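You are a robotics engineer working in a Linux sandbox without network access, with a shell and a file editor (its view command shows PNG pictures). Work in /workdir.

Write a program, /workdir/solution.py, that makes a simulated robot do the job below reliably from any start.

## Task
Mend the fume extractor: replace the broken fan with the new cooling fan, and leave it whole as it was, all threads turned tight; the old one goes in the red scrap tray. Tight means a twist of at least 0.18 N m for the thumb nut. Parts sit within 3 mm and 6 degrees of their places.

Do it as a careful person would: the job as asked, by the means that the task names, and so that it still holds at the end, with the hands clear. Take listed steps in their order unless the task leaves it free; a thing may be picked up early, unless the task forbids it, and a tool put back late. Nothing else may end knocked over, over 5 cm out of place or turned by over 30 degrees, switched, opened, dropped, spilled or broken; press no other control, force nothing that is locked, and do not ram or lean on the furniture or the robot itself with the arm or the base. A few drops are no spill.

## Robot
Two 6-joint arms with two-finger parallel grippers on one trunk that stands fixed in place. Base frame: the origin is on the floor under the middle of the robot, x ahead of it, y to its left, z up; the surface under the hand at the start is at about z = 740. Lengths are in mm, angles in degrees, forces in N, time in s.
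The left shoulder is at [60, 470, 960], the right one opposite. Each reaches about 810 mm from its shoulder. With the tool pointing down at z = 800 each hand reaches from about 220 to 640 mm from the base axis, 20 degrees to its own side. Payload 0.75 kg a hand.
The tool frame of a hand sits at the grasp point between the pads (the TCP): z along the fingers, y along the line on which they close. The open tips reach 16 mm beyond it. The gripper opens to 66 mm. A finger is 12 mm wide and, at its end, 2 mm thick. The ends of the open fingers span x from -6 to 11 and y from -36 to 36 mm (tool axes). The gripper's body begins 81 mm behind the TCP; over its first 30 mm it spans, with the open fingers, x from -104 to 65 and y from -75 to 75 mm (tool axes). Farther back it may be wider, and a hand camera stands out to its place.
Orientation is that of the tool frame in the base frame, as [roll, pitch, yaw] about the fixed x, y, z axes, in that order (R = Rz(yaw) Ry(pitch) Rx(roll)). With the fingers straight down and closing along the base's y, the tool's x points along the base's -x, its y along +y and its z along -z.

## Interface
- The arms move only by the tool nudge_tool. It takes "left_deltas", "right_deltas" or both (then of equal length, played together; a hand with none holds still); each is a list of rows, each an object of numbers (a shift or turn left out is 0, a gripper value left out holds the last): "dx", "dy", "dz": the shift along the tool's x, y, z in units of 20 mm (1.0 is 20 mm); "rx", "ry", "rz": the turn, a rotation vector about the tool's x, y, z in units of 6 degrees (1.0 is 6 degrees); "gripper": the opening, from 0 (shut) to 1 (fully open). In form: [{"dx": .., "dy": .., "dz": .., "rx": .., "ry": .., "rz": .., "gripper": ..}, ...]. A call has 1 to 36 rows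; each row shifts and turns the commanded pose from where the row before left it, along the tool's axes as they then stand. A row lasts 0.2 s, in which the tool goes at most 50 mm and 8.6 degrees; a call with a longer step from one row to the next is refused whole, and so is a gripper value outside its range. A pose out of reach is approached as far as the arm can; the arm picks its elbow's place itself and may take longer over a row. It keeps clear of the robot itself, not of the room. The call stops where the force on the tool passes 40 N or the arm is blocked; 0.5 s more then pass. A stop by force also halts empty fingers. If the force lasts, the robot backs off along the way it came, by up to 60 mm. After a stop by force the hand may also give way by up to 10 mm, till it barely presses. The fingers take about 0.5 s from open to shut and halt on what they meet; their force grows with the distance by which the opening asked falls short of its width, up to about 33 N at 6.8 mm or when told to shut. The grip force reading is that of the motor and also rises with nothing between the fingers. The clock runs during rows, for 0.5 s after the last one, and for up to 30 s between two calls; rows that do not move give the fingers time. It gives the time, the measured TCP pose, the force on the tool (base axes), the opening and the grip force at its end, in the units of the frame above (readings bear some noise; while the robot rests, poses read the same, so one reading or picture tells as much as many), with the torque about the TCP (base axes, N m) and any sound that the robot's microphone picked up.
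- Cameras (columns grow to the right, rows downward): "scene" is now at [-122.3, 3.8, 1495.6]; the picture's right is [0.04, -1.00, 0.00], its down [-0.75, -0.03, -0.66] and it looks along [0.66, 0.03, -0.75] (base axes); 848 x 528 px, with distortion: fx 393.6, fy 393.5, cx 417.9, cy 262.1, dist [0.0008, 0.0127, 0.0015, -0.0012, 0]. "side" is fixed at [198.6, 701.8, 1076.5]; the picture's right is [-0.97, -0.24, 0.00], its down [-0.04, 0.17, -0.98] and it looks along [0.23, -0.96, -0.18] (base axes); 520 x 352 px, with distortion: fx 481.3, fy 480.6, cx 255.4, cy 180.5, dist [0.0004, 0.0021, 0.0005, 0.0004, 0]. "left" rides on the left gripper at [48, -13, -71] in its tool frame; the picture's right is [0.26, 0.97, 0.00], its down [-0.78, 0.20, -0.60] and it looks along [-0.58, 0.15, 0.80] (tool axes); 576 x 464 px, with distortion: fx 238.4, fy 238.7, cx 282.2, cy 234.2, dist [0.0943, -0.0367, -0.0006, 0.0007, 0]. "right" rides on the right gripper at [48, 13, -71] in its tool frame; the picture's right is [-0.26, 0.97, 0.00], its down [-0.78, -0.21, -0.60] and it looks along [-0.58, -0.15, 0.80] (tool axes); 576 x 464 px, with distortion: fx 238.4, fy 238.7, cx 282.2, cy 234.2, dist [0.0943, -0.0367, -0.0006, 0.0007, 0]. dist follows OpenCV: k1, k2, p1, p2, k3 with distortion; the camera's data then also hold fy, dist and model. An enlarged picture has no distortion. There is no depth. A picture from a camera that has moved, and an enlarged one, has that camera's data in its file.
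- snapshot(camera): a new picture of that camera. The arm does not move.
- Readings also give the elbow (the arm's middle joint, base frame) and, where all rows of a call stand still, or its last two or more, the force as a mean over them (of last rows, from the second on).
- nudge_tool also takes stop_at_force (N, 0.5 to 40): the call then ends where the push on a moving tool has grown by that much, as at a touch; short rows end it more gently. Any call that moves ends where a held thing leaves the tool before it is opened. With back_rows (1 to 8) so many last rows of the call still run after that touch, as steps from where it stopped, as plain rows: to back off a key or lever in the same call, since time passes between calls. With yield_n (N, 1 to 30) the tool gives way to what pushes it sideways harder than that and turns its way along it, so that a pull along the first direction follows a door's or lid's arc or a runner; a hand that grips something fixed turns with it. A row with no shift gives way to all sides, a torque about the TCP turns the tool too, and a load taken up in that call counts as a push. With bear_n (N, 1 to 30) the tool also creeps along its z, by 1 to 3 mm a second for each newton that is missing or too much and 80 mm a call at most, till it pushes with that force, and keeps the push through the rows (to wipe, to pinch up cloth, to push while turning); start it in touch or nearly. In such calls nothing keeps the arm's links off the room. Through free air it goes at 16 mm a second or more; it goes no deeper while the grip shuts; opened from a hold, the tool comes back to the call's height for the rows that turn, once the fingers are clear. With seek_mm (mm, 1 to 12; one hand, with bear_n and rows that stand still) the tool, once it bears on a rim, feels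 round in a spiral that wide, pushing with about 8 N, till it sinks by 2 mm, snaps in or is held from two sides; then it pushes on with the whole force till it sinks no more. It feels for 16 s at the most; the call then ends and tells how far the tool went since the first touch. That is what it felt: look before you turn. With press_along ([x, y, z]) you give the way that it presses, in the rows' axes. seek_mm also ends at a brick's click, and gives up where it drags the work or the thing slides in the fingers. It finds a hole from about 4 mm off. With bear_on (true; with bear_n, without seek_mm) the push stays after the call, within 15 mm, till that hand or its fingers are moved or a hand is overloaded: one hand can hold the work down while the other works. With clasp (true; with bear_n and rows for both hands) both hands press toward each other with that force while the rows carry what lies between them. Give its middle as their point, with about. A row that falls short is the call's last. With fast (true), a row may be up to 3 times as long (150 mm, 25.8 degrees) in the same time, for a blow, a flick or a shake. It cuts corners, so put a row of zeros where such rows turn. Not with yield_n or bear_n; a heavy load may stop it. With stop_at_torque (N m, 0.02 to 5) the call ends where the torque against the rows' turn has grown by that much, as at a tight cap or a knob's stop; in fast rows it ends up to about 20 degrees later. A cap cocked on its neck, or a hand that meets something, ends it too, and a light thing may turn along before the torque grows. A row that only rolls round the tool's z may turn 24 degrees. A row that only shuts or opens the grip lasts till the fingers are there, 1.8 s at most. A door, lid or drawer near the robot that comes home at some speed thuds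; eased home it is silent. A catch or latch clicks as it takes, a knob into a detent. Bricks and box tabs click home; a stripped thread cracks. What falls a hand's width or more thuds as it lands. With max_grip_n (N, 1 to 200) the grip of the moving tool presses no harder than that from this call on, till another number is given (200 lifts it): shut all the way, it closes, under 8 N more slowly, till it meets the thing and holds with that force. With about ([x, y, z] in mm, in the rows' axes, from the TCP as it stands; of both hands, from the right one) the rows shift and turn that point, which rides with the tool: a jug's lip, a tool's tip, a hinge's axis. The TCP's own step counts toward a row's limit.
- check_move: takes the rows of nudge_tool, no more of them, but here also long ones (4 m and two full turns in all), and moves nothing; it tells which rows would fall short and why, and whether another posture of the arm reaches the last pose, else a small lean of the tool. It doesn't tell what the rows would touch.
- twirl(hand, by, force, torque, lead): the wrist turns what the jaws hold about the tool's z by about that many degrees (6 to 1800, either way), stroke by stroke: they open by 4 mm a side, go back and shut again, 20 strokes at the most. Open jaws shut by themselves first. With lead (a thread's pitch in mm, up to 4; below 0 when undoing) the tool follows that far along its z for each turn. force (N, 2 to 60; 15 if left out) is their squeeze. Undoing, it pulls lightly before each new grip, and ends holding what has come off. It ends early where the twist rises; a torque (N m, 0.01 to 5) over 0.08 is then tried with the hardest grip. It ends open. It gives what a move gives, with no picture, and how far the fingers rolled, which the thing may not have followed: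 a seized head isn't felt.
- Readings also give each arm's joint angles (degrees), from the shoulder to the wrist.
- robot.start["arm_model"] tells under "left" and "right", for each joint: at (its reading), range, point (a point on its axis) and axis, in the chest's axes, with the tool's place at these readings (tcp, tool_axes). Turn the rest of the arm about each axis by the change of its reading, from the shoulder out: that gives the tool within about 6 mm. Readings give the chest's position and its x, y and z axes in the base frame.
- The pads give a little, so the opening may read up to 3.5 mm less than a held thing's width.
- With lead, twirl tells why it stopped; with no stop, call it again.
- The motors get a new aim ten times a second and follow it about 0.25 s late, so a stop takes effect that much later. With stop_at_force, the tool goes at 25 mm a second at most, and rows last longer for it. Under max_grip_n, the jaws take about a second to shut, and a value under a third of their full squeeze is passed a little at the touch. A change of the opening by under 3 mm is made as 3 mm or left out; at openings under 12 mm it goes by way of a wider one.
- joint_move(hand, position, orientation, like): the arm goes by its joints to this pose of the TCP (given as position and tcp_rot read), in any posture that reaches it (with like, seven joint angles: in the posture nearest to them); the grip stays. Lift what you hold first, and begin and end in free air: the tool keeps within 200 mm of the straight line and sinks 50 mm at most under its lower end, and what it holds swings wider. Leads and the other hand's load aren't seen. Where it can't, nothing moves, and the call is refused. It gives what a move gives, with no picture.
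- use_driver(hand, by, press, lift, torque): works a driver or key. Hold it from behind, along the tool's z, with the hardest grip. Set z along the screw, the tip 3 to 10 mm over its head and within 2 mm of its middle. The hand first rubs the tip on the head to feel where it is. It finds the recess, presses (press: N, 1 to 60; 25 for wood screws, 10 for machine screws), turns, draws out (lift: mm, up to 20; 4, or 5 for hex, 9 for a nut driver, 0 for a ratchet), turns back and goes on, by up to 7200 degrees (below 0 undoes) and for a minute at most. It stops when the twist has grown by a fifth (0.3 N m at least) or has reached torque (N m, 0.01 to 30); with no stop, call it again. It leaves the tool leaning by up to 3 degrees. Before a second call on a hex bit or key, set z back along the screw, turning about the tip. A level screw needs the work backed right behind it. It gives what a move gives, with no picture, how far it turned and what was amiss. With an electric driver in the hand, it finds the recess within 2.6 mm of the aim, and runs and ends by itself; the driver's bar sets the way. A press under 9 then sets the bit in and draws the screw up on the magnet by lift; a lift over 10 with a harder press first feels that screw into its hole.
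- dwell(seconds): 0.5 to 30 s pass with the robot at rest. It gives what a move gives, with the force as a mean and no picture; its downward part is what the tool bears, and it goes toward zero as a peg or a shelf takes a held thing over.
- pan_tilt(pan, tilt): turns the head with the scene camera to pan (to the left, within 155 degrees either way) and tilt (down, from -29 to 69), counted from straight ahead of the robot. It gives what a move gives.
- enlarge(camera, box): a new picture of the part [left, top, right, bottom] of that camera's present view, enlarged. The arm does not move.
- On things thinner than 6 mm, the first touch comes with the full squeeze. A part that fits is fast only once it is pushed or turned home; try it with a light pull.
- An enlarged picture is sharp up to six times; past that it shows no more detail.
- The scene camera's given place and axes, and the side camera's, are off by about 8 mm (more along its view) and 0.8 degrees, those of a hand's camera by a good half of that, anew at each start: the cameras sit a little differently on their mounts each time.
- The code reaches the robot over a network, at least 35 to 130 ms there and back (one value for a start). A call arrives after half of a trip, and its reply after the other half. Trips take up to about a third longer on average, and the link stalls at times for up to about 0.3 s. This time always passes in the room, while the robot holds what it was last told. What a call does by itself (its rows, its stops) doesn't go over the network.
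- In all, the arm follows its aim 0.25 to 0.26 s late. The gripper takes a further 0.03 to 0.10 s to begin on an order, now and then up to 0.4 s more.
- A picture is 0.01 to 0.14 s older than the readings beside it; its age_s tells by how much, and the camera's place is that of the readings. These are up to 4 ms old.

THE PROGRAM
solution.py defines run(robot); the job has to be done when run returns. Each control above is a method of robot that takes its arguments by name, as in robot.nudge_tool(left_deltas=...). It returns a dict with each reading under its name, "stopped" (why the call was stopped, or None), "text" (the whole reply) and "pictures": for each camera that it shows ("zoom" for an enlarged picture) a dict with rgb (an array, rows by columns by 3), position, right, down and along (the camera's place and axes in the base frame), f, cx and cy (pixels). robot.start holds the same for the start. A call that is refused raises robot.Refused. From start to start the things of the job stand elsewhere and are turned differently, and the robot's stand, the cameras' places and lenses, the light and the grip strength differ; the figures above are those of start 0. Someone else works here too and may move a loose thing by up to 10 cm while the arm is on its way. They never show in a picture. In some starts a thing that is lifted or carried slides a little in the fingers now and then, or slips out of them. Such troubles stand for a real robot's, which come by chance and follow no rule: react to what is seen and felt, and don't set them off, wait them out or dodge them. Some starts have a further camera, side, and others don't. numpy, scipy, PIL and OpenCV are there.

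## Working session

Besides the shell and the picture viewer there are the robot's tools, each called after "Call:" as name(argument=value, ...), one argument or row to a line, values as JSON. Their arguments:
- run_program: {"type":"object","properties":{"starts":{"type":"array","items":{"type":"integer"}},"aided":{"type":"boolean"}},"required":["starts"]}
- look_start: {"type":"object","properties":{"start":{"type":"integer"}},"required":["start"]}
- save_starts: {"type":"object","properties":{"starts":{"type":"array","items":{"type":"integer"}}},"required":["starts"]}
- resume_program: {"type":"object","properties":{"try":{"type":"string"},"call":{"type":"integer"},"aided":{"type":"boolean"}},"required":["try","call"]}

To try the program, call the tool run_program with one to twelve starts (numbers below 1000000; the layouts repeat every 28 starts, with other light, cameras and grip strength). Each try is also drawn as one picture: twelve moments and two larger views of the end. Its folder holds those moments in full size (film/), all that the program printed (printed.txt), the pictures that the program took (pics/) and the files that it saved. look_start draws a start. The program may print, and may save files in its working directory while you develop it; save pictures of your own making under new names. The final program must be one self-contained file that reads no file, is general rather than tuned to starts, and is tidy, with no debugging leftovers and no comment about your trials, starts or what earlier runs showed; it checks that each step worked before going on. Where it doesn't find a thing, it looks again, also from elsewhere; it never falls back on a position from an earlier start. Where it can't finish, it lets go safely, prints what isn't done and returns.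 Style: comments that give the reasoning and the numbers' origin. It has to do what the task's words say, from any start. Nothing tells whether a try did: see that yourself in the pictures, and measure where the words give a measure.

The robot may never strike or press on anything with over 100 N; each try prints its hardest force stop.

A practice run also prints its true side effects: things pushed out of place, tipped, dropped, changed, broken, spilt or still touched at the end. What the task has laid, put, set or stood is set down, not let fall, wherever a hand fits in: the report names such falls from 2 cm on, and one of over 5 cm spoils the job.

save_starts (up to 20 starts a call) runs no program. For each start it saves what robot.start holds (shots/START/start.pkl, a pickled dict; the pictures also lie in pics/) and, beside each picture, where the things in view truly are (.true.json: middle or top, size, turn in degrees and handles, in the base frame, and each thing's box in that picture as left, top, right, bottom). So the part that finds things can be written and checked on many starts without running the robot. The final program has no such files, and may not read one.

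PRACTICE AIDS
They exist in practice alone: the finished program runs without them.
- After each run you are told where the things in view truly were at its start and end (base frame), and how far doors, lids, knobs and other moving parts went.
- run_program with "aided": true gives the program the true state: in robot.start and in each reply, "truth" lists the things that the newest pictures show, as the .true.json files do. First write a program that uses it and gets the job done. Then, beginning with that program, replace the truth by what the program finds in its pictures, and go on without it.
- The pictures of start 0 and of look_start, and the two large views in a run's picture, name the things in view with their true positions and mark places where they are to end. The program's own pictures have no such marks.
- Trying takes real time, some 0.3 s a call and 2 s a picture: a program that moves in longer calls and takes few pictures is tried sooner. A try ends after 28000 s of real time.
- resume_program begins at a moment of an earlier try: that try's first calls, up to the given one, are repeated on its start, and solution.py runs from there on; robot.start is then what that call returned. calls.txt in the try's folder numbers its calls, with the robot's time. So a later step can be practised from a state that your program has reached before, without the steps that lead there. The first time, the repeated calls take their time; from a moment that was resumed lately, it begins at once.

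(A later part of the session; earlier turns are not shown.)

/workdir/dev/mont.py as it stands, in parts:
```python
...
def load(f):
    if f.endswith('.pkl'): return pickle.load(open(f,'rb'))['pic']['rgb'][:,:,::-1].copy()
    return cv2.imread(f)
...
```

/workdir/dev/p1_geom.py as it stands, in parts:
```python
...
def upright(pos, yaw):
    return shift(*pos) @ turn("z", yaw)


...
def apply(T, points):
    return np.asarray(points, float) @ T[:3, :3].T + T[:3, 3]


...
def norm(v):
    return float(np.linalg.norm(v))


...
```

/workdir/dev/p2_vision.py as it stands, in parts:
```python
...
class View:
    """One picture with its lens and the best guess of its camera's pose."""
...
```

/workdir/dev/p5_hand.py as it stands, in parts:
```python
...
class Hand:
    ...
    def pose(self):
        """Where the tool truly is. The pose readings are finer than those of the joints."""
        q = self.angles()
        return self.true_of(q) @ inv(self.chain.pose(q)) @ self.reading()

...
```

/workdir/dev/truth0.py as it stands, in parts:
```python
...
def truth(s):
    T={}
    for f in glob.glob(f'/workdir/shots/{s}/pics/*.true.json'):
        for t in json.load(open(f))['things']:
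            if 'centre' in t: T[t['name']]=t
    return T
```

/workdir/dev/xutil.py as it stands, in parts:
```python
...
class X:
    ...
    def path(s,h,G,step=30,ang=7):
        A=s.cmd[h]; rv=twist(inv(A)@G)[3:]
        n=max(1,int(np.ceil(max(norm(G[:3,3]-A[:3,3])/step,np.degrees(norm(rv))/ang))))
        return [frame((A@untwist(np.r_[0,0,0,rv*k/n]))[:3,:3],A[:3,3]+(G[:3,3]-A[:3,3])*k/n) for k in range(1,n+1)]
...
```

```bash
cd /workdir; for f in e6 e7 e9 e10 e11 e12; do echo "## $f"; cat dev/$f.py; done; cat dev/lib.py dev/mont.py dev/truth0.py; cat truths.txt | head -60
```

```text
## e6
def undo(L,h,X,side,others,spot):
    S=make_extractor(nuts=others+(side,)); C=make_extractor(nuts=others+(side,),slots=False); S1=make_extractor(nuts=others)
    nut=(X@nut_seat(side))[:3,3]; b=bearing(h,nut)
    h.move(dn(nut+[0,0,70],b)); look(h,S,X,C)
    yaw=b-150
    h.move(dn(nut+[0,0,60],yaw)); look(h,S,X,C); print(h.angles())
    h.place(dn(nut+[0,0,40],yaw),grip=40); look(h,S,X)
    lift=0
    for k in range(9):
        G=dn(nut+[0,0,22+lift],yaw); h.place(G,tries=3); m=h.miss(G)
        h.play([h.rest()],0,max_grip_n=200 if k==0 else 15)
        nudge(h,rollrows(h,-300))
        if k==8: break
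        nudge(h,[dict(gripper=36/66)]+rollrows(h,300))
        v=h.view(); F=fit_shape([v],S1,X,[10,10,10,6,6,6],reaches=(3,2,1.5,.8,.6)); h.fix(v,X,F)
        F=fit_shape([v],NUT,X@nut_seat(side,lift+.5),[1,1,5,1,1,.01],reaches=(4,2,1,.6)); 
        lift=tw(inv(X@nut_seat(side))@F.pose)[2]
        print(k,'lift %.1f'%lift,round(F.share,2),'miss',m,h.gap())
    P=h.pose(); h.move(shift(z=25)@P,step=5,free=False); say(h,'lifted'); truths(L,'nut','base')
    h.move(dn(nut+[0,0,90],b)); keep(h.view(),'held'); keep(h.view([150,110,430,300]),'heldz')
    h.move(dn(list(spot)+[860],b)); h.place(dn(list(spot)+[748+30],b))
    h.move(dn(list(spot)+[748+12],b),step=4,free=False); say(h,'down'); print(h.pose()[:3,3])
    h.play([h.rest()],40); h.move(dn(list(spot)+[800],b)); keep(h.view(),'setdown'); truths(L,'nut')
    h.move(dn(list(spot)+[900],b))
def run(robot):
    L=Link(robot); l=Hand(L,'left'); r=Hand(L,'right'); W=dict(start=robot.start)
    b=things(robot.start,'fume extractor base')[0]; X=W['X']=upright(b['centre'][:2]+[748],b['yaw'])
    park(r)
    l.move(dn((420,170,900),-20)); calib_fingers(l)
    undo(L,l,X,-1,(1,),(350,190)); park(l)
    r.move(dn((420,-170,900),20)); calib_fingers(r)
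    undo(L,r,X,1,(),(480,-180)); park(r)
    checkpoint('nuts_off',L,(l,r),W)
    scene_zoom(L,X[:3,3]+[0,0,60],'post')
## e7
def run(robot):
    L,l,r,W=restore(robot,'013_start20/ck_nuts_off.pk'); X=W['X']=upright([402,2,748],-106)
    S=make_extractor(nuts=()); C=make_extractor(nuts=(),slots=False)
    h=l; yaw=yaw_of(X); c=X[:3,3]
    h.move(dn(c+[0,0,170],yaw),grip=66); look(h,S,X,C); print(h.angles())
    h.place(dn(c+[0,0,115],yaw)); look(h,S,X,C)
    h.move(dn(c+[0,0,90],yaw),step=8); look(h,S,X)
    G=dn(c+[0,0,62],yaw); h.place(G,step=6); print('miss',h.miss(G)); keep(h.view(),'open')
    h.play([h.rest()],0,max_grip_n=200); say(h,'shut'); keep(h.view(),'shut')
    P=h.pose()
    for dz in (10,30,70):
        h.move(shift(z=dz)@P,step=4,free=False); say(h,'up'); print(tw(inv(P)@h.pose())); truths(L,'base','shroud','filter','grille')
        scene_zoom(L,c+[0,0,90],'up',80)
    keep(h.view(),'held')
    checkpoint('lifted',L,(l,r),W)
    h.move(dn((440,200,748+140),yaw),step=15); h.move(dn((440,200,748+40),yaw),step=10); truths(L,'base','shroud','filter','grille','fan')
    scene_zoom(L,c+[0,0,40],'bare',55)
    r.move(dn(c+[0,0,140],yaw+180),grip=66); keep(r.view(),'bare'); keep(r.view([130,20,450,280]),'barez')
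    checkpoint('aside',L,(l,r),W)
    print([t for t in L.call('snapshot',camera='right')['truth'] if 'fan' in t['name']])
## e9
def run(robot):
    L,l,r,W=restore(robot,'014_start20/ck_aside.pk'); X=W['X']=upright([403,2,748],-105)
    h=r; yaw=yaw_of(X)+180; S=make_open(); c=(X@fan_seat(1))[:3,3]
    h.move(dn(c+[0,0,75],yaw),grip=60); look(h,S,X,S)
    h.move(dn(c+[0,0,45],yaw),step=10); look(h,S,X)
    G=dn(c+[0,0,22],yaw); h.move(G,step=6); print('miss',h.miss(G)); keep(h.view(),'open')
    h.play([h.rest()],0,max_grip_n=200); say(h,'shut'); keep(h.view(),'shut')
    P=h.pose()
    for dz in (4,8,14,30,70):
        h.move(shift(z=dz)@P,step=4,free=False); say(h,'up'); print(tw(inv(P)@h.pose())); truths(L,'base','broken')
    keep(h.view(),'held'); scene_zoom(L,c,'pegs',40)
    T=np.array([393,-320,752.])
    h.move(dn(T+[0,0,110],-5)); h.move(dn(T+[0,0,50],-5)); keep(h.view(),'tray')
    h.move(dn(T+[0,0,20],-5),step=5,free=False); say(h,'down'); truths(L,'broken')
    h.play([h.rest()],62); h.move(dn(T+[0,0,110],-5)); keep(h.view(),'tray2');truths(L,'broken')
    checkpoint('scrapped',L,(l,r),W)
    h.move(dn(c+[0,0,120],yaw)); h.move(dn(c+[0,0,60],yaw)); keep(h.view(),'pegs'); keep(h.view([150,40,430,300]),'pegsz')
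    h.move(dn(c+[0,0,120],yaw)); f=np.array([332,-156,748.]); scene_zoom(L,f,'fan',25); scene_zoom(L,f,'fan',25,'side')
    h.move(dn(f+[0,0,150],22)); h.move(dn(f+[0,0,70],22)); keep(h.view(),'fan')
    checkpoint('overfan',L,(l,r),W)
## e10
def run(robot):
    L,l,r,W=restore(robot,'017_start20/ck_overfan.pk'); X=W['X']=upright([403,2,748],-105)
    h=r; f=upright([332,-156,748],22)
    look(h,FAN,f,FAN); h.move(f@shift(z=42)@DOWN,grip=62); look(h,FAN,f)
    G=f@shift(z=22)@DOWN; h.move(G,step=6); print('miss',h.miss(G))
    h.play([h.rest()],0,max_grip_n=200); say(h,'shut'); H=inv(h.pose())@f
    h.move(shift(z=125)@G); 
    T=upright((X@fan_seat(1))[:3,3],yaw_of(X)+180); S=make_open({-1:FAN})
    h.move(T@shift(z=80)@inv(H))
    H,rel,sh=both(h,S,X,FAN,H,tag='a'); print(sh,tw(inv(T)@X@rel),tw(H@DOWN))
    h.move(T@shift(x=-3,z=30)@inv(H)); H,rel,sh=both(h,S,X,FAN,H,tag='b'); print(sh,tw(inv(T)@X@rel))
    h.move(T@shift(x=-3,z=14)@inv(H),step=6); H,rel,sh=both(h,S,X,FAN,H,tag='c'); print(sh,tw(inv(T)@X@rel))
    W['H']=H; W['T']=T; checkpoint('fanhover',L,(l,r),W)
    for off in ((0,0),(-1,0),(0,1),(0,-1),(-1.5,1.5),(0,2)):
        print('offset',off)
        for k in range(3):
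            h.move(T@shift(*off,8.5)@inv(H),step=4); H,rel,sh=both(h,S,X,FAN,H); m=tw(inv(T)@X@rel); print('  ',sh,m)
            if norm(m[:2]-off)<.6: break
        h.move(T@shift(*off,-3)@inv(H),step=2,free=False); H,rel,sh=both(h,S,X,FAN,H,tag='in'); print('  IN',sh,tw(inv(T)@X@rel),h.read('wrist_force'),[t for t in brief(L.state,'cooling') if t[1][1]<0])
        h.move(T@shift(*off,12)@inv(H),step=4,free=False)
## e11
def fresh(*hands):
    for h in hands: h.sag=np.zeros(6); h.drag=np.ones(6); h.rebase()
def run(robot):
    L,l,r,W=restore(robot,'013_start20/ck_nuts_off.pk'); X=W['X']=upright([402,2,748],-106); fresh(l,r)
    h=l; n=upright([344,194,748],0); S=make_extractor(nuts=()); C=make_extractor(nuts=(),slots=False)
    seat=X@nut_seat(-1); b=bearing(h,seat[:3,3]); yaw=b+150
    h.move(dn(seat[:3,3]+[0,0,70],b),grip=40); look(h,S,X,C)
    h.move(dn(n[:3,3]+[0,0,150],yaw)); h.move(dn(n[:3,3]+[0,0,45],yaw)); 
    for k in range(2):
        v=h.view(); g,sc=slide_shape(v,NUT,n,20); F=fit_shape([v],NUT,g,[10,10,10,.3,.3,.01],reaches=(4,2,1,.6)); n=F.pose; print('nut',n[:3,3],F.share)
        h.place(dn(n[:3,3]+[0,0,36 if k==0 else 21],yaw),step=6)
    h.play([h.rest()],0,max_grip_n=15); H=inv(h.pose())@n; print('H',tw(H@DOWN))
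    h.move(dn(n[:3,3]+[0,0,135],yaw)); 
    def goal(z): return dn((seat@shift(z=z))[:3,3],yaw)@shift(*-H[:3,3])
    h.move(goal(26))
    for k in range(2):
        H,rel,sh=both(h,S,X,NUT,H,tag='a'); print(sh,tw(inv(seat)@X@rel),tw(H@DOWN)); h.place(goal(15),step=5,within=.5)
    H,rel,sh=both(h,S,X,NUT,H,tag='b'); print(sh,tw(inv(seat)@X@rel)); h.trim(goal(15))
    h.move(goal(5),step=2,push=2); H,rel,sh=both(h,S,X,NUT,H,tag='c'); print('landed',sh,tw(inv(seat)@X@rel),h.read('wrist_force'),brief(L.state,'nut'))
    W['H']=H; checkpoint('nut_on',L,(l,r),W)
    lift=6
    for k in range(10):
        h.play([h.rest()],0,max_grip_n=15); a=h.rest(); h.play([a+h.pushing(a,-3*UP)])
        h.play(h.roll(300),stop_at_torque=0.12); say(h,'turn'); print('  lag',h.aim-h.fine_angles()); stop=L.state['stopped']
        if stop: h.aim=h.rest()
        h.play([h.rest()],36); h.play(h.roll(-300 if not stop else -(150-h.side*-h.aim[5])))
        v=h.view(); F=fit_shape([v],S,X,[10,10,10,6,6,6],reaches=(3,2,1.5,.8,.6)); d=tw(inv(X)@F.pose); h.fix(v,X,F)
        F=fit_shape([v],NUT,X@nut_seat(-1,lift-.5),[1,1,5,1,1,.01],reaches=(4,2,1,.6)); lift=tw(inv(seat)@F.pose)[2]
        print(k,'lift %.1f'%lift,round(F.share,2),d,brief(L.state,'nut','base'))
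        if stop: break
        h.place(dn(seat[:3,3]+[0,0,21+lift],yaw),tries=2)
    checkpoint('snug',L,(l,r),W)
    print([t for t in L.call('snapshot',camera='left')['truth'] if 'nut' in t['name']])
## e12
def run(robot):
    L,l,r,W=restore(robot,'022_start20/ck_snug.pk'); X=W['X']; h=l; S=make_extractor(nuts=()); seat=X@nut_seat(-1); yaw=bearing(h,seat[:3,3])+150
    h.rebase(); h.place(dn(seat[:3,3]+[0,0,20],yaw)); print(h.miss(dn(seat[:3,3]+[0,0,20],yaw)))
    h.play([h.rest()],0,max_grip_n=200); q0=h.fine_angles(); keep(h.view([200,130,380,280]),'grip')
    for k in range(26):
        h.play(h.roll(6)+[h.roll(6)[-1]]*2); s=L.state; t=L.call('snapshot',camera='left')
        print(k,'lag6 %.2f'%(h.aim-h.fine_angles())[5],'q6 %.1f'%(h.fine_angles()-q0)[5],'T',s['left_torque'][2],'gap',h.gap(),[(x[2]) for x in brief(t,'nut','base') if x[1][1]>-50],[x for x in s['text'].split('\n') if not x.startswith(('left', 'right', 'chest', 'head', 'time'))])
    keep(h.view([200,130,380,280]),'grip'); scene_zoom(L,seat[:3,3],'side',30,'side')
import glob,pickle,sys,json
from scipy.spatial import ConvexHull
for f in sorted(glob.glob('/workdir/dev/p[0-9]_*.py')): exec(compile(open(f).read(),f,'exec'))
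np.set_printoptions(precision=2, suppress=True, linewidth=200)
sys.path.insert(0,'/workdir/dev')
from mont import mont
def ld(f): return pickle.load(open(glob.glob(f)[0],'rb'))
def draw(view, items, zoom=1, crop=True):
    im=cv2.resize(view.rgb[:,:,::-1],None,fx=zoom,fy=zoom,interpolation=cv2.INTER_CUBIC).copy()
    allp=[]
    for shape,pose in items:
        pts,pix,nrm,con,sl=visible_edges(view,shape,inv(view.pose)@pose)
        if len(pts)==0: continue
        off,st=edge_candidates(view,pix,nrm,con,3)
        ok=np.any((st>0)&(np.abs(off)<3*np.hypot(.35,sl*view.f[0]/np.median(pts[:,2]))[:,None]),1)
        for p,o in zip(pix,ok):
            q=((p+.5)*zoom-.5)
            cv2.circle(im,tuple(np.round(q*16).astype(int)),20,(0,255,0) if o else (255,0,255),-1,cv2.LINE_AA,4)
        allp.append(pix*zoom)
    if crop and allp:
        p=np.vstack(allp); a=np.maximum(p.min(0)-30,0).astype(int); b=(p.max(0)+30).astype(int)
        im=im[a[1]:b[1],a[0]:b[0]]
    return im
def rectify(view, pose, z, hx, hy, s=6):
    x,y=np.meshgrid(np.arange(-hx*s,hx*s+1)/s,-np.arange(-hy*s,hy*s+1)/s)
    P=apply(pose,np.stack([x,y,np.full(x.shape,z)],-1))
    im=cv2.remap(view.rgb,view.project(P).astype(np.float32),None,cv2.INTER_CUBIC)[:,:,::-1].copy()
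    for k in range(-(hx//10)*10,hx+1,10):
        cv2.line(im,((k+hx)*s,0),((k+hx)*s,8),(0,255,255),1); cv2.putText(im,str(k),((k+hx)*s-8,20),0,.35,(0,255,255),1)
    for k in range(-(hy//10)*10,hy+1,10):
        cv2.line(im,(0,(hy-k)*s),(8,(hy-k)*s),(0,255,255),1); cv2.putText(im,str(k),(10,(hy-k)*s+4),0,.35,(0,255,255),1)
    return im
def tcp(r,h): return shift(*r[h+'_position'])@turn('xyz',r[h+'_tcp_rot'])
def tw(T): v=twist(T); v[3:]=np.degrees(v[3:]); return v
def lv(f):
    d=ld(f); v=View(d['pic'])
    for blocks,p in d.get('hiders',[]):
        s=Shape(); s.blocks=blocks; v.hiders.append((s,p))
    return v,d
def last(): return sorted(glob.glob('/workdir/runs/*'))[-1]
import sys,pickle,cv2,numpy as np,os
def load(f):
    if f.endswith('.pkl'): return pickle.load(open(f,'rb'))['pic']['rgb'][:,:,::-1].copy()
    return cv2.imread(f)
def mont(ims,cols=3,w=576,names=None,out='/workdir/pics/a.png'):
    o=[]
    for i,im in enumerate(ims):
        s=w/im.shape[1]; im=cv2.resize(im,None,fx=s,fy=s,interpolation=cv2.INTER_AREA if s<1 else cv2.INTER_CUBIC)
        if names: cv2.putText(im,names[i],(4,16),0,0.55,(0,255,255),1)
        o.append(im)
    h=max(i.shape[0] for i in o)
    o=[np.pad(i,((0,h-i.shape[0]),(0,max(0,w-i.shape[1])),(0,0)))[:,:w] for i in o]
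    while len(o)%cols: o.append(o[0]*0)
    cv2.imwrite(out,np.vstack([np.hstack(o[r:r+cols]) for r in range(0,len(o),cols)]))
if __name__=='__main__':
    cols=int(sys.argv[1]); w=int(sys.argv[2]); fs=sys.argv[3:]
    mont([load(f) for f in fs],cols,w,[os.path.basename(f) for f in fs])
import json,glob,numpy as np
def truth(s):
    T={}
    for f in glob.glob(f'/workdir/shots/{s}/pics/*.true.json'):
        for t in json.load(open(f))['things']:
            if 'centre' in t: T[t['name']]=t
    return T
--- 0 [331.2, 121.9, 1026.3] [369.1, -193.7, 1020.5] [2.6, 49.0] ['side']
    cooling fan [346.0, -87.0, 758.0]  75.0 
    fume extractor base [479.0, 77.0, 797.0]  -127.0 
    fume extractor leaflet [715.0, -40.0, 873.0]  -90.0 
    grey parts board [445.0, -37.0, 744.0]  -91.0 
    red scrap tray [501.0, -282.0, 763.0]  -91.0 
--- 1 [346.9, 62.8, 1033.5] [307.7, -174.0, 1078.9] [-16.4, 58.6] ['side']
    cooling fan [300.0, -72.0, 758.0]  40.0 
    fume extractor base [461.0, -62.0, 797.0]  -101.0 
    fume extractor leaflet [713.0, -31.0, 873.0]  -89.0 
    grey parts board [437.0, -21.0, 744.0]  -89.0 
    red scrap tray [503.0, -264.0, 763.0]  -89.0 
--- 2 [268.5, 106.1, 1064.7] [321.6, -145.5, 1039.2] [-19.0, 45.1] ['side']
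    cooling fan [301.0, -93.0, 758.0]  117.0 
    fume extractor base [468.0, 71.0, 797.0]  -50.0 
    fume extractor leaflet [715.0, -90.0, 873.0]  -90.0 
    grey parts board [446.0, -57.0, 744.0]  -90.0 
    red scrap tray [414.0, -332.0, 763.0]  90.0 
--- 3 [300.1, 186.7, 1089.4] [329.4, -125.9, 1025.1] [0.5, 54.9] ['side']
    cooling fan [512.0, -101.0, 758.0]  -176.0 
    fume extractor base [461.0, 110.0, 797.0]  -74.0 
    fume extractor leaflet [710.0, -31.0, 873.0]  -92.0 
    grey parts board [429.0, -4.0, 744.0]  -92.0 
    red scrap tray [324.0, -257.0, 763.0]  77.0 
--- 4 [343.0, 78.1, 976.8] [364.4, -203.4, 1025.9] [-7.2, 56.4] ['side']
    cooling fan [288.0, -14.0, 758.0]  161.0 
    fume extractor base [387.0, -53.0, 797.0]  -92.0 
    fume extractor leaflet [665.0, -40.0, 873.0]  -90.0 
    grey parts board [391.0, -81.0, 744.0]  -88.0 
    red scrap tray [352.0, -285.0, 763.0]  -13.0 
--- 5 [350.7, 30.1, 976.1] [341.6, -240.4, 1094.7] [-32.0, 58.2] ['side']
    cooling fan [368.0, -236.0, 758.0]  -82.0 
    fume extractor base [474.0, -84.0, 797.0]  -117.0 
    fume extractor leaflet [715.0, -40.0, 873.0]  -90.0 
    grey parts board [444.0, -46.0, 744.0]  -90.0 
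    red scrap tray [503.0, -292.0, 763.0]  -90.0 
--- 6 [285.9, 37.4, 1041.5] [420.0, -356.5, 1047.8] [-24.0, 51.6] ['side']
    cooling fan [331.0, -223.0, 758.0]  -81.0 
    fume extractor base [400.0, -75.0, 797.0]  -74.0 
    grey parts board [449.0, -52.0, 744.0]  -90.0 
    red scrap tray [509.0, -297.0, 763.0]  -90.0 
--- 7 [331.2, 121.6, 1011.7] [317.6, -154.1, 1066.1] [-17.2, 54.2] ['side']
    cooling fan [352.0, -190.0, 758.0]  49.0 
    fume extractor base [460.0, 27.0, 797.0]  -72.0 
    fume extractor leaflet [715.0, -40.0, 873.0]  -90.0 
    grey parts board [433.0, -37.0, 744.0]  -87.0 
    red scrap tray [506.0, -279.0, 763.0]  -87.0 
--- 8 [323.7, 140.9, 1021.4] [354.8, -219.6, 1019.0] [-5.7, 61.4] ['side']
    cooling fan [326.0, -62.0, 758.0]  -162.0 
    fume extractor base [460.0, 19.0, 797.0]  -89.0 
    fume extractor leaflet [663.0, -68.0, 873.0]  -92.0 
    grey parts board [395.0, -90.0, 744.0]  -90.0 
    orange cloth [604.0, 377.0, 766.0] None None {'name': 'orange cloth', 'centre': [604.0, 377.0, 766.0], 'corners': [[473.0, 407.0, 754.0], [724.0, 268.0, 756.0], [746.0, 299.0, 741.0], [490.0, 419.0, 741.0]], 'top_z': 827.0, 'own_corners': [[490.0, 419.0, 741.0], [630.0, 393.0, 741.0], [746.0, 299.0, 741.0], [548.0, 418.0, 800.0]], 'lies_open': 0.19, 'box': [297, 262, 409, 319]}
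    red scrap tray [455.0, -335.0, 763.0]  -90.0 
--- 9 [351.7, -0.5, 975.9] [351.3, -299.2, 1043.0] [-16.9, 45.9] ['side']
    cooling fan [291.0, -242.0, 758.0]  -174.0 
    fume extractor base [343.0, -79.0, 797.0]  -111.0 
    fume extractor leaflet [665.0, -40.0, 873.0]  -90.0 
    grey parts board [395.0, -40.0, 744.0]  -90.0 
    red scrap tray [455.0, -285.0, 763.0]  -90.0 
```

View /workdir/start0/pics/000_scene.png

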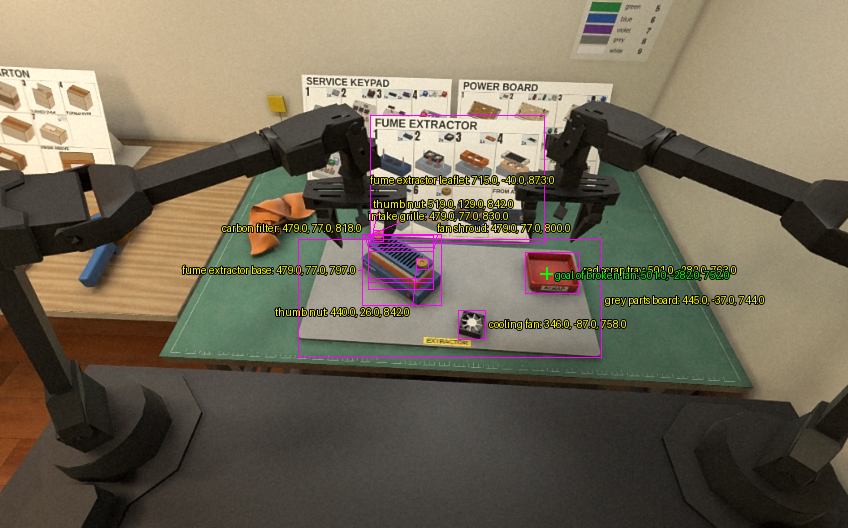

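```bash
cd /workdir; cat > dev/t9.py <<'E'
import sys; sys.path.insert(0,'/workdir/dev')
from lib import *; from truth0 import truth
SH={'l':np.array([60,470]),'r':np.array([60,-470])}
for s in range(28):
    T=truth(s); b=T['fume extractor base']; X=upright(b['centre'][:2]+[748],b['yaw'])
    d=lambda p:(int(norm(p[:2]-SH['l'])),int(norm(p[:2]-SH['r'])))
    f=T['cooling fan']; t=T['red scrap tray']; B=T['grey parts board']
    print(s,'X',[int(x) for x in b['centre'][:2]],int(b['yaw']),'nuts',d(apply(X,[-65,0,0])),d(apply(X,[65,0,0])),'c',d(X[:3,3]),'seats',d(apply(X,[-25,0,0])),d(apply(X,[25,0,0])),'fan',[int(x) for x in f['centre']],d(np.array(f['centre'])),'tray',[int(x) for x in t['centre'][:2]],d(np.array(t['centre']))[1],'B',[int(x) for x in B['centre'][:2]],int(B['yaw']))
E
python3 dev/t9.py; python3 -c "
import pickle
d=pickle.load(open('/workdir/shots/0/start.pkl','rb'))
print(d['arm_model']['left'])"
```

```text
0 X [479, 77] -127 nuts (571, 754) (585, 624) c (574, 689) seats (572, 714) (577, 664) fan [346, -87, 758] (626, 478) tray [501, -282] 479 B [445, -37] -91
1 X [461, -62] -101 nuts (624, 627) (711, 519) c (666, 572) seats (649, 593) (683, 551) fan [300, -72, 758] (592, 464) tray [503, -264] 488 B [437, -21] -89
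2 X [468, 71] -50 nuts (506, 695) (635, 666) c (570, 677) seats (545, 683) (595, 672) fan [301, -93, 758] (612, 447) tray [414, -332] 379 B [446, -57] -90
3 X [461, 110] -74 nuts (485, 748) (594, 665) c (538, 705) seats (517, 721) (560, 689) fan [512, -101, 758] (728, 583) tray [324, -257] 339 B [429, -4] -92
4 X [387, -53] -92 nuts (564, 583) (671, 478) c (616, 529) seats (596, 550) (637, 509) fan [288, -14, 758] (535, 509) tray [352, -285] 345 B [391, -81] -88
5 X [474, -84] -117 nuts (665, 627) (722, 505) c (691, 566) seats (680, 589) (703, 542) fan [368, -236, 758] (770, 386) tray [503, -292] 477 B [444, -46] -90
6 X [400, -75] -74 nuts (580, 559) (705, 488) c (642, 521) seats (618, 535) (666, 507) fan [331, -223, 758] (744, 366) tray [509, -297] 481 B [449, -52] -90
7 X [460, 27] -72 nuts (538, 675) (656, 604) c (596, 637) seats (574, 651) (619, 624) fan [352, -190, 758] (721, 404) tray [506, -279] 485 B [433, -37] -87
8 X [460, 19] -89 nuts (555, 682) (653, 583) c (602, 631) seats (584, 651) (622, 612) fan [326, -62, 758] (594, 487) tray [455, -335] 417 B [395, -90] -90
9 X [343, -79] -111 nuts (576, 545) (662, 420) c (617, 482) seats (601, 506) (634, 458) fan [291, -242, 758] (748, 324) tray [455, -285] 436 B [395, -40] -90
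10 X [481, -49] -53 nuts (603, 607) (733, 589) c (668, 595) seats (643, 599) (693, 592) fan [327, -224, 758] (743, 363) tray [328, -354] 292 B [448, -91] -90
11 X [478, -74] -121 nuts (665, 638) (712, 513) c (686, 575) seats (677, 599) (695, 551) fan [335, 58, 758] (495, 595) tray [330, -256] 344 B [427, -38] -89
12 X [451, 63] -97 nuts (525, 718) (607, 605) c (564, 661) seats (548, 682) (580, 639) fan [489, -198, 758] (793, 507) tray [505, -300] 476 B [440, -56] -89
13 X [426, -14] -82 nuts (550, 631) (664, 542) c (606, 584) seats (585, 602) (628, 567) fan [458, -181, 758] (763, 491) tray [505, -285] 481 B [445, -40] -90
{'at': [52.03, 16.94, 0.0, 73.78, 0.18, 90.17, 51.83], 'range': [[-175.0, 175.0], [-104.0, 70.0], [0.0, 0.0], [2.0, 178.0], [-175.0, 175.0], [-105.0, 126.0], [-175.0, 175.0]], 'point': [[60.0, 470.0, -48.0], [60.0, 470.0, 0.0], [60.0, 470.0, 0.0], [148.8, 356.2, 269.6], [271.9, 198.5, 267.1], [333.4, 119.7, 265.9], [332.1, 120.8, 161.2]], 'axis': [[0.0, 0.0, -1.0], [0.7883, 0.6153, 0.0], [0.0, 0.0, 0.0], [0.7883, 0.6153, 0.0], [-0.6152, 0.7882, 0.0125], [0.7883, 0.6153, -0.0032], [0.0121, -0.0103, 0.9999]], 'slides': [False, False, False, False, False, False, False], 'tcp': [331.1, 121.8, 66.2], 'tool_axes': [[-0.9999, 0.0025, 0.0113], [0.0026, 0.9999, 0.0102], [-0.0113, 0.0103, -0.9999]]}Traceback (most recent call last):
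  File "/workdir/dev/t9.py", line 7, in <module>
    f=T['cooling fan']; t=T['red scrap tray']; B=T['grey parts board']
                          ~^^^^^^^^^^^^^^^^^^
KeyError: 'red scrap tray'
```

```bash
cd /workdir; ls shots/0/pics runs; python3 dev/mont.py 4 480 $(for s in 1 2 3 5 9 12 14 15 17 21 24 27; do ls shots/$s/pics/*scene.png; done)
```

```text
runs:
003_start0
004_start14
005_start0
006_start0
006_start4
007_start0
007_start4
008_start20
009_start20
010_start20
011_start20
012_start20
013_start20
014_start20
015_start20
016_start20
017_start20
018_start20
019_start20
019_start4
020_start0
020_start20
020_start4
021_start20
021_start4
022_start20
023_start20
024_start20
025_start20

shots/0/pics:
000_left.json
000_left.png
000_left.true.json
000_right.json
000_right.png
000_right.true.json
000_scene.json
000_scene.png
000_scene.true.json
000_side.json
000_side.png
000_side.true.json
```

View /workdir/pics/a.png

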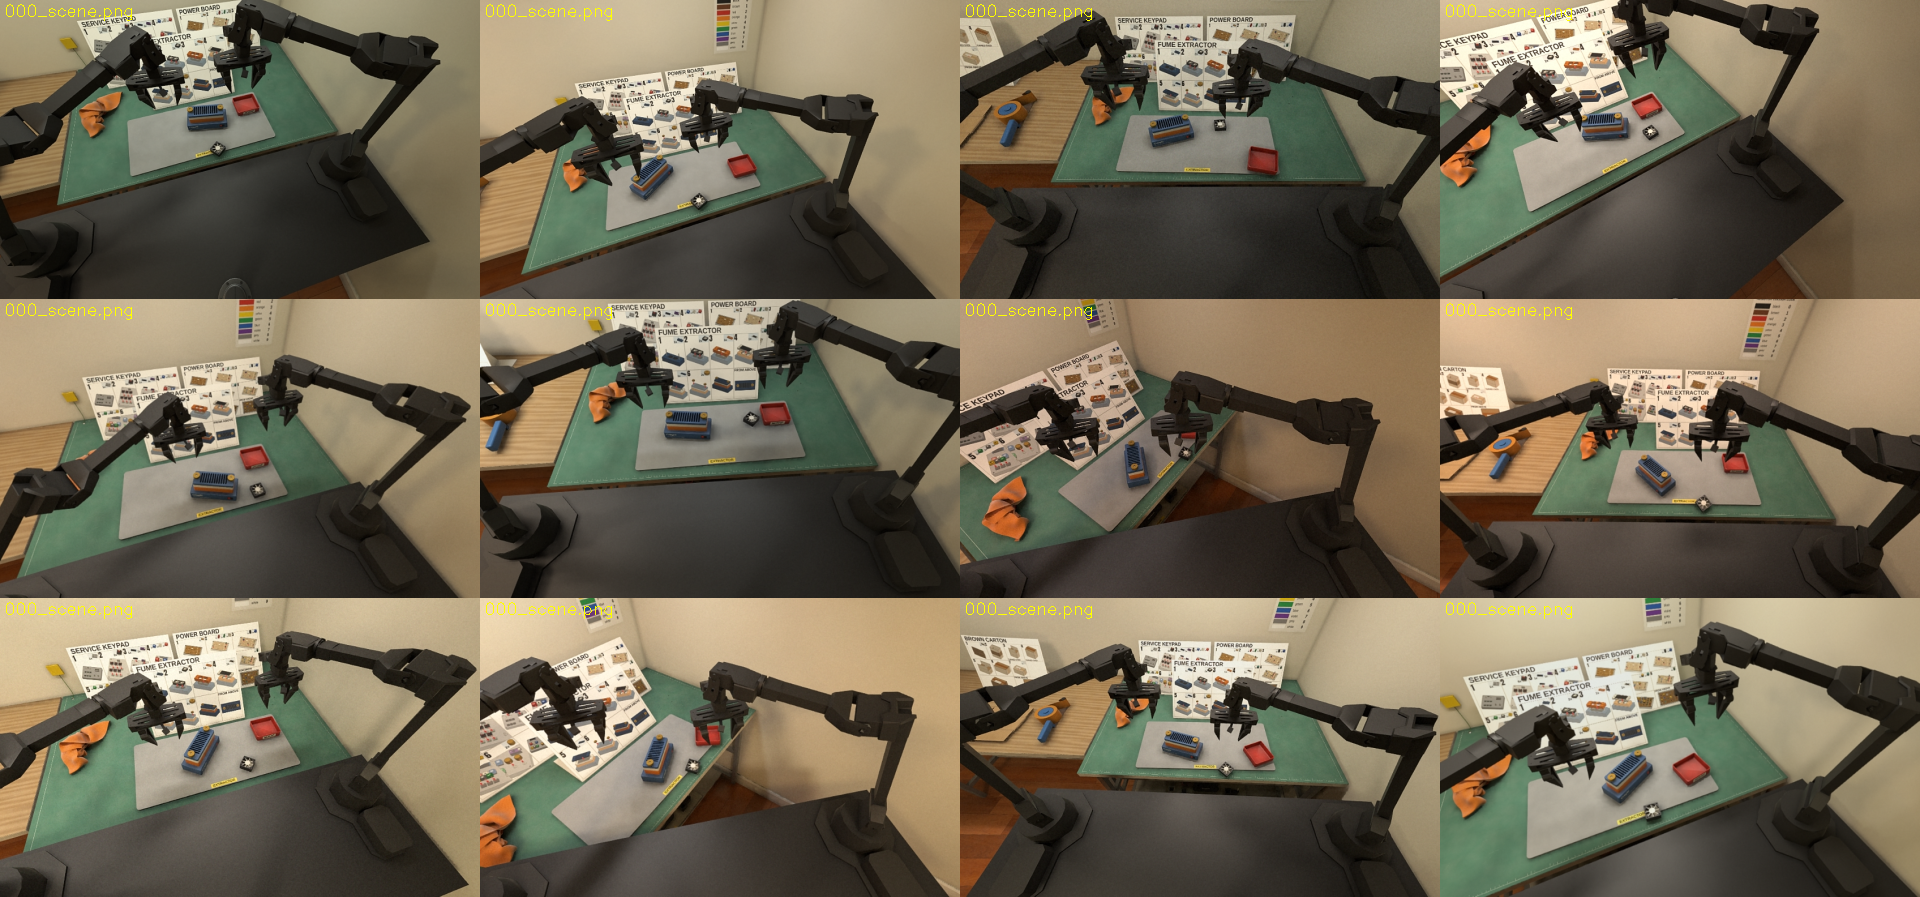

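```bash
cd /workdir; awk '/^--- 14/,0' truths.txt | cut -c1-110 | grep -v cloth | grep -v leaflet
```

```text
--- 14 [359.6, 212.8, 1010.1] [276.5, -82.4, 1057.6] [-12.5, 46.3] ['side']
    cooling fan [524.0, -121.0, 756.0]  145.0 
    fume extractor base [481.0, 97.0, 797.0]  5.0 
    grey parts board [555.0, 74.0, 744.0]  -45.0 
--- 15 [368.5, 196.7, 1019.3] [267.3, -108.9, 1073.3] [0.0, 45.7] ['side']
    cooling fan [293.0, -117.0, 758.0]  36.0 
    fume extractor base [414.0, 89.0, 797.0]  -134.0 
    grey parts board [445.0, -40.0, 744.0]  -90.0 
    red scrap tray [505.0, -285.0, 763.0]  -90.0 
--- 16 [349.6, 41.3, 1004.4] [347.8, -231.5, 1077.7] [-26.8, 49.4] ['side']
    cooling fan [343.0, -135.0, 758.0]  0.0 
    fume extractor base [480.0, -95.0, 797.0]  -67.0 
    grey parts board [490.0, -48.0, 744.0]  -89.0 
    red scrap tray [409.0, -283.0, 763.0]  139.0 
--- 17 [347.1, 59.2, 976.5] [370.4, -317.6, 1001.2] [-17.4, 52.8] ['side']
    cooling fan [309.0, -208.0, 758.0]  50.0 
    fume extractor base [410.0, -45.0, 797.0]  -37.0 
    grey parts board [399.0, -98.0, 744.0]  -90.0 
    red scrap tray [460.0, -342.0, 763.0]  -90.0 
--- 18 [350.7, 28.8, 975.4] [414.9, -265.7, 1022.8] [-3.1, 56.4] ['side']
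    cooling fan [336.0, -162.0, 758.0]  -168.0 
    fume extractor base [471.0, -80.0, 797.0]  -107.0 
    grey parts board [438.0, -118.0, 744.0]  -89.0 
    red scrap tray [455.0, -324.0, 763.0]  113.0 
--- 19 [345.3, 68.9, 976.6] [340.7, -242.2, 1094.5] [-4.1, 56.6] ['side']
    cooling fan [309.0, -230.0, 758.0]  122.0 
    fume extractor base [408.0, -42.0, 797.0]  -111.0 
    grey parts board [380.0, -88.0, 744.0]  -89.0 
    red scrap tray [346.0, -364.0, 763.0]  169.0 
--- 20 [340.6, 90.9, 999.9] [307.0, -174.8, 1089.1] [0.7, 58.9] ['side']
    cooling fan [332.0, -156.0, 758.0]  112.0 
    fume extractor base [405.0, 4.0, 797.0]  -105.0 
    grey parts board [439.0, -53.0, 744.0]  -88.0 
    red scrap tray [393.0, -320.0, 763.0]  175.0 
--- 21 [350.1, 228.9, 1072.9] [330.7, -122.4, 1034.7] [-12.9, 48.5] ['side']
    cooling fan [452.0, -41.0, 757.0]  -26.0 
    fume extractor base [496.0, 93.0, 797.0]  -18.0 
    grey parts board [484.0, 145.0, 744.0]  -45.0 
    red scrap tray [608.0, -130.0, 763.0]  83.0 
--- 22 [351.6, 18.7, 1001.8] [330.1, -337.6, 1026.2] [-7.5, 49.1] ['side']
    cooling fan [313.0, -246.0, 758.0]  -23.0 
    fume extractor base [442.0, -82.0, 797.0]  -51.0 
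    grey parts board [397.0, -90.0, 744.0]  -89.0 
    red scrap tray [461.0, -334.0, 763.0]  -89.0 
--- 23 [332.8, 116.4, 977.3] [357.2, -215.9, 1025.1] [3.7, 43.1] ['side']
    cooling fan [305.0, -115.0, 758.0]  70.0 
    fume extractor base [421.0, 7.0, 797.0]  -77.0 
    grey parts board [447.0, -39.0, 744.0]  -91.0 
    red scrap tray [503.0, -285.0, 763.0]  -91.0 
--- 24 [360.6, 210.6, 1048.9] [339.1, -95.8, 977.1] [2.6, 52.2] ['side']
    cooling fan [334.0, -110.0, 757.0]  50.0 
    fume extractor base [443.0, 94.0, 797.0]  -106.0 
    grey parts board [488.0, -14.0, 744.0]  -89.0 
    red scrap tray [424.0, -264.0, 763.0]  25.0 
--- 25 [332.3, 118.9, 1020.3] [354.3, -221.4, 1073.5] [-3.1, 43.7] ['side']
    cooling fan [370.0, -172.0, 758.0]  40.0 
    fume extractor base [434.0, 6.0, 797.0]  -56.0 
    grey parts board [445.0, -72.0, 744.0]  -89.0 
    red scrap tray [509.0, -316.0, 763.0]  -89.0 
--- 26 [332.8, 116.5, 977.8] [329.4, -124.0, 1016.4] [-9.4, 39.4] ['side']
    cooling fan [532.0, -107.0, 758.0]  -169.0 
    fume extractor base [388.0, 56.0, 797.0]  -89.0 
    grey parts board [436.0, -81.0, 744.0]  -89.0 
    red scrap tray [502.0, -325.0, 763.0]  -89.0 
--- 27 [346.2, 64.3, 976.7] [305.8, -285.8, 1100.0] [-22.4, 45.9] ['side']
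    cooling fan [298.0, -116.0, 758.0]  84.0 
    fume extractor base [454.0, -79.0, 797.0]  -58.0 
    grey parts board [447.0, -52.0, 744.0]  -91.0 
    red scrap tray [410.0, -310.0, 763.0]  -77.0 
```

```bash
cd /workdir; cat > dev/t10.py <<'E'
import sys; sys.path.insert(0,'/workdir/dev')
from lib import *; from truth0 import truth
print({tuple(truth(s)['grey parts board'].get('size',[])) for s in range(28)}, {tuple(truth(s).get('red scrap tray',{}).get('size',[])) for s in range(28)})
print(truth(20)['red scrap tray'])
for s in (0,2,3,9,12,14,17,24):
    d=pickle.load(open(f'shots/{s}/start.pkl','rb')); v=View(d['pictures']['scene'])
    print(s,v.pose[:3,3],d['head pan, tilt'] if 'head pan, tilt' in d else '',v.f)
print(glob.glob('runs/017_start20/*.pkl'))
E
python3 dev/t10.py; python3 dev/mont.py 3 640 runs/017_start20/*tray*.pkl runs/017_start20/*_fan.pkl runs/017_start20/*pegsz.pkl
```

```text
{(640.0, 300.0, 8.0)} {(), (110.0, 100.0, 30.0)}
{'name': 'red scrap tray', 'centre': [393.0, -320.0, 763.0], 'size': [110.0, 100.0, 30.0], 'yaw': 175.0, 'tilt': 0, 'foot_top_z': [748.0, 778.0]}
0 [-122.3    3.8 1495.6] [2.6, 49.0] [393.6 393.5]
2 [-123.2  -28.8 1501.4] [-19.0, 45.1] [355.4 355.3]
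3 [-123.5    0.8 1479.9] [0.5, 54.9] [391. 391.]
9 [-123.   -25.5 1500.2] [-16.9, 45.9] [374.7 374.7]
12 [-130.8   -4.9 1485.1] [-3.7, 56.4] [399. 399.]
14 [-121.5  -18.9 1499.7] [-12.5, 46.3] [386.8 386.8]
17 [-130.   -24.1 1490. ] [-17.4, 52.8] [387.7 387.7]
24 [-125.8    3.6 1490.9] [2.6, 52.2] [334.3 334.2]
['runs/017_start20/004_shut.pkl', 'runs/017_start20/001_look.pkl', 'runs/017_start20/009_pegs.pkl', 'runs/017_start20/007_tray.pkl', 'runs/017_start20/008_tray2.pkl', 'runs/017_start20/005_held.pkl', 'runs/017_start20/012_fan.pkl', 'runs/017_start20/003_open.pkl', 'runs/017_start20/011_fan.pkl', 'runs/017_start20/006_pegs.pkl', 'runs/017_start20/013_fan.pkl', 'runs/017_start20/010_pegsz.pkl', 'runs/017_start20/002_look.pkl']
```

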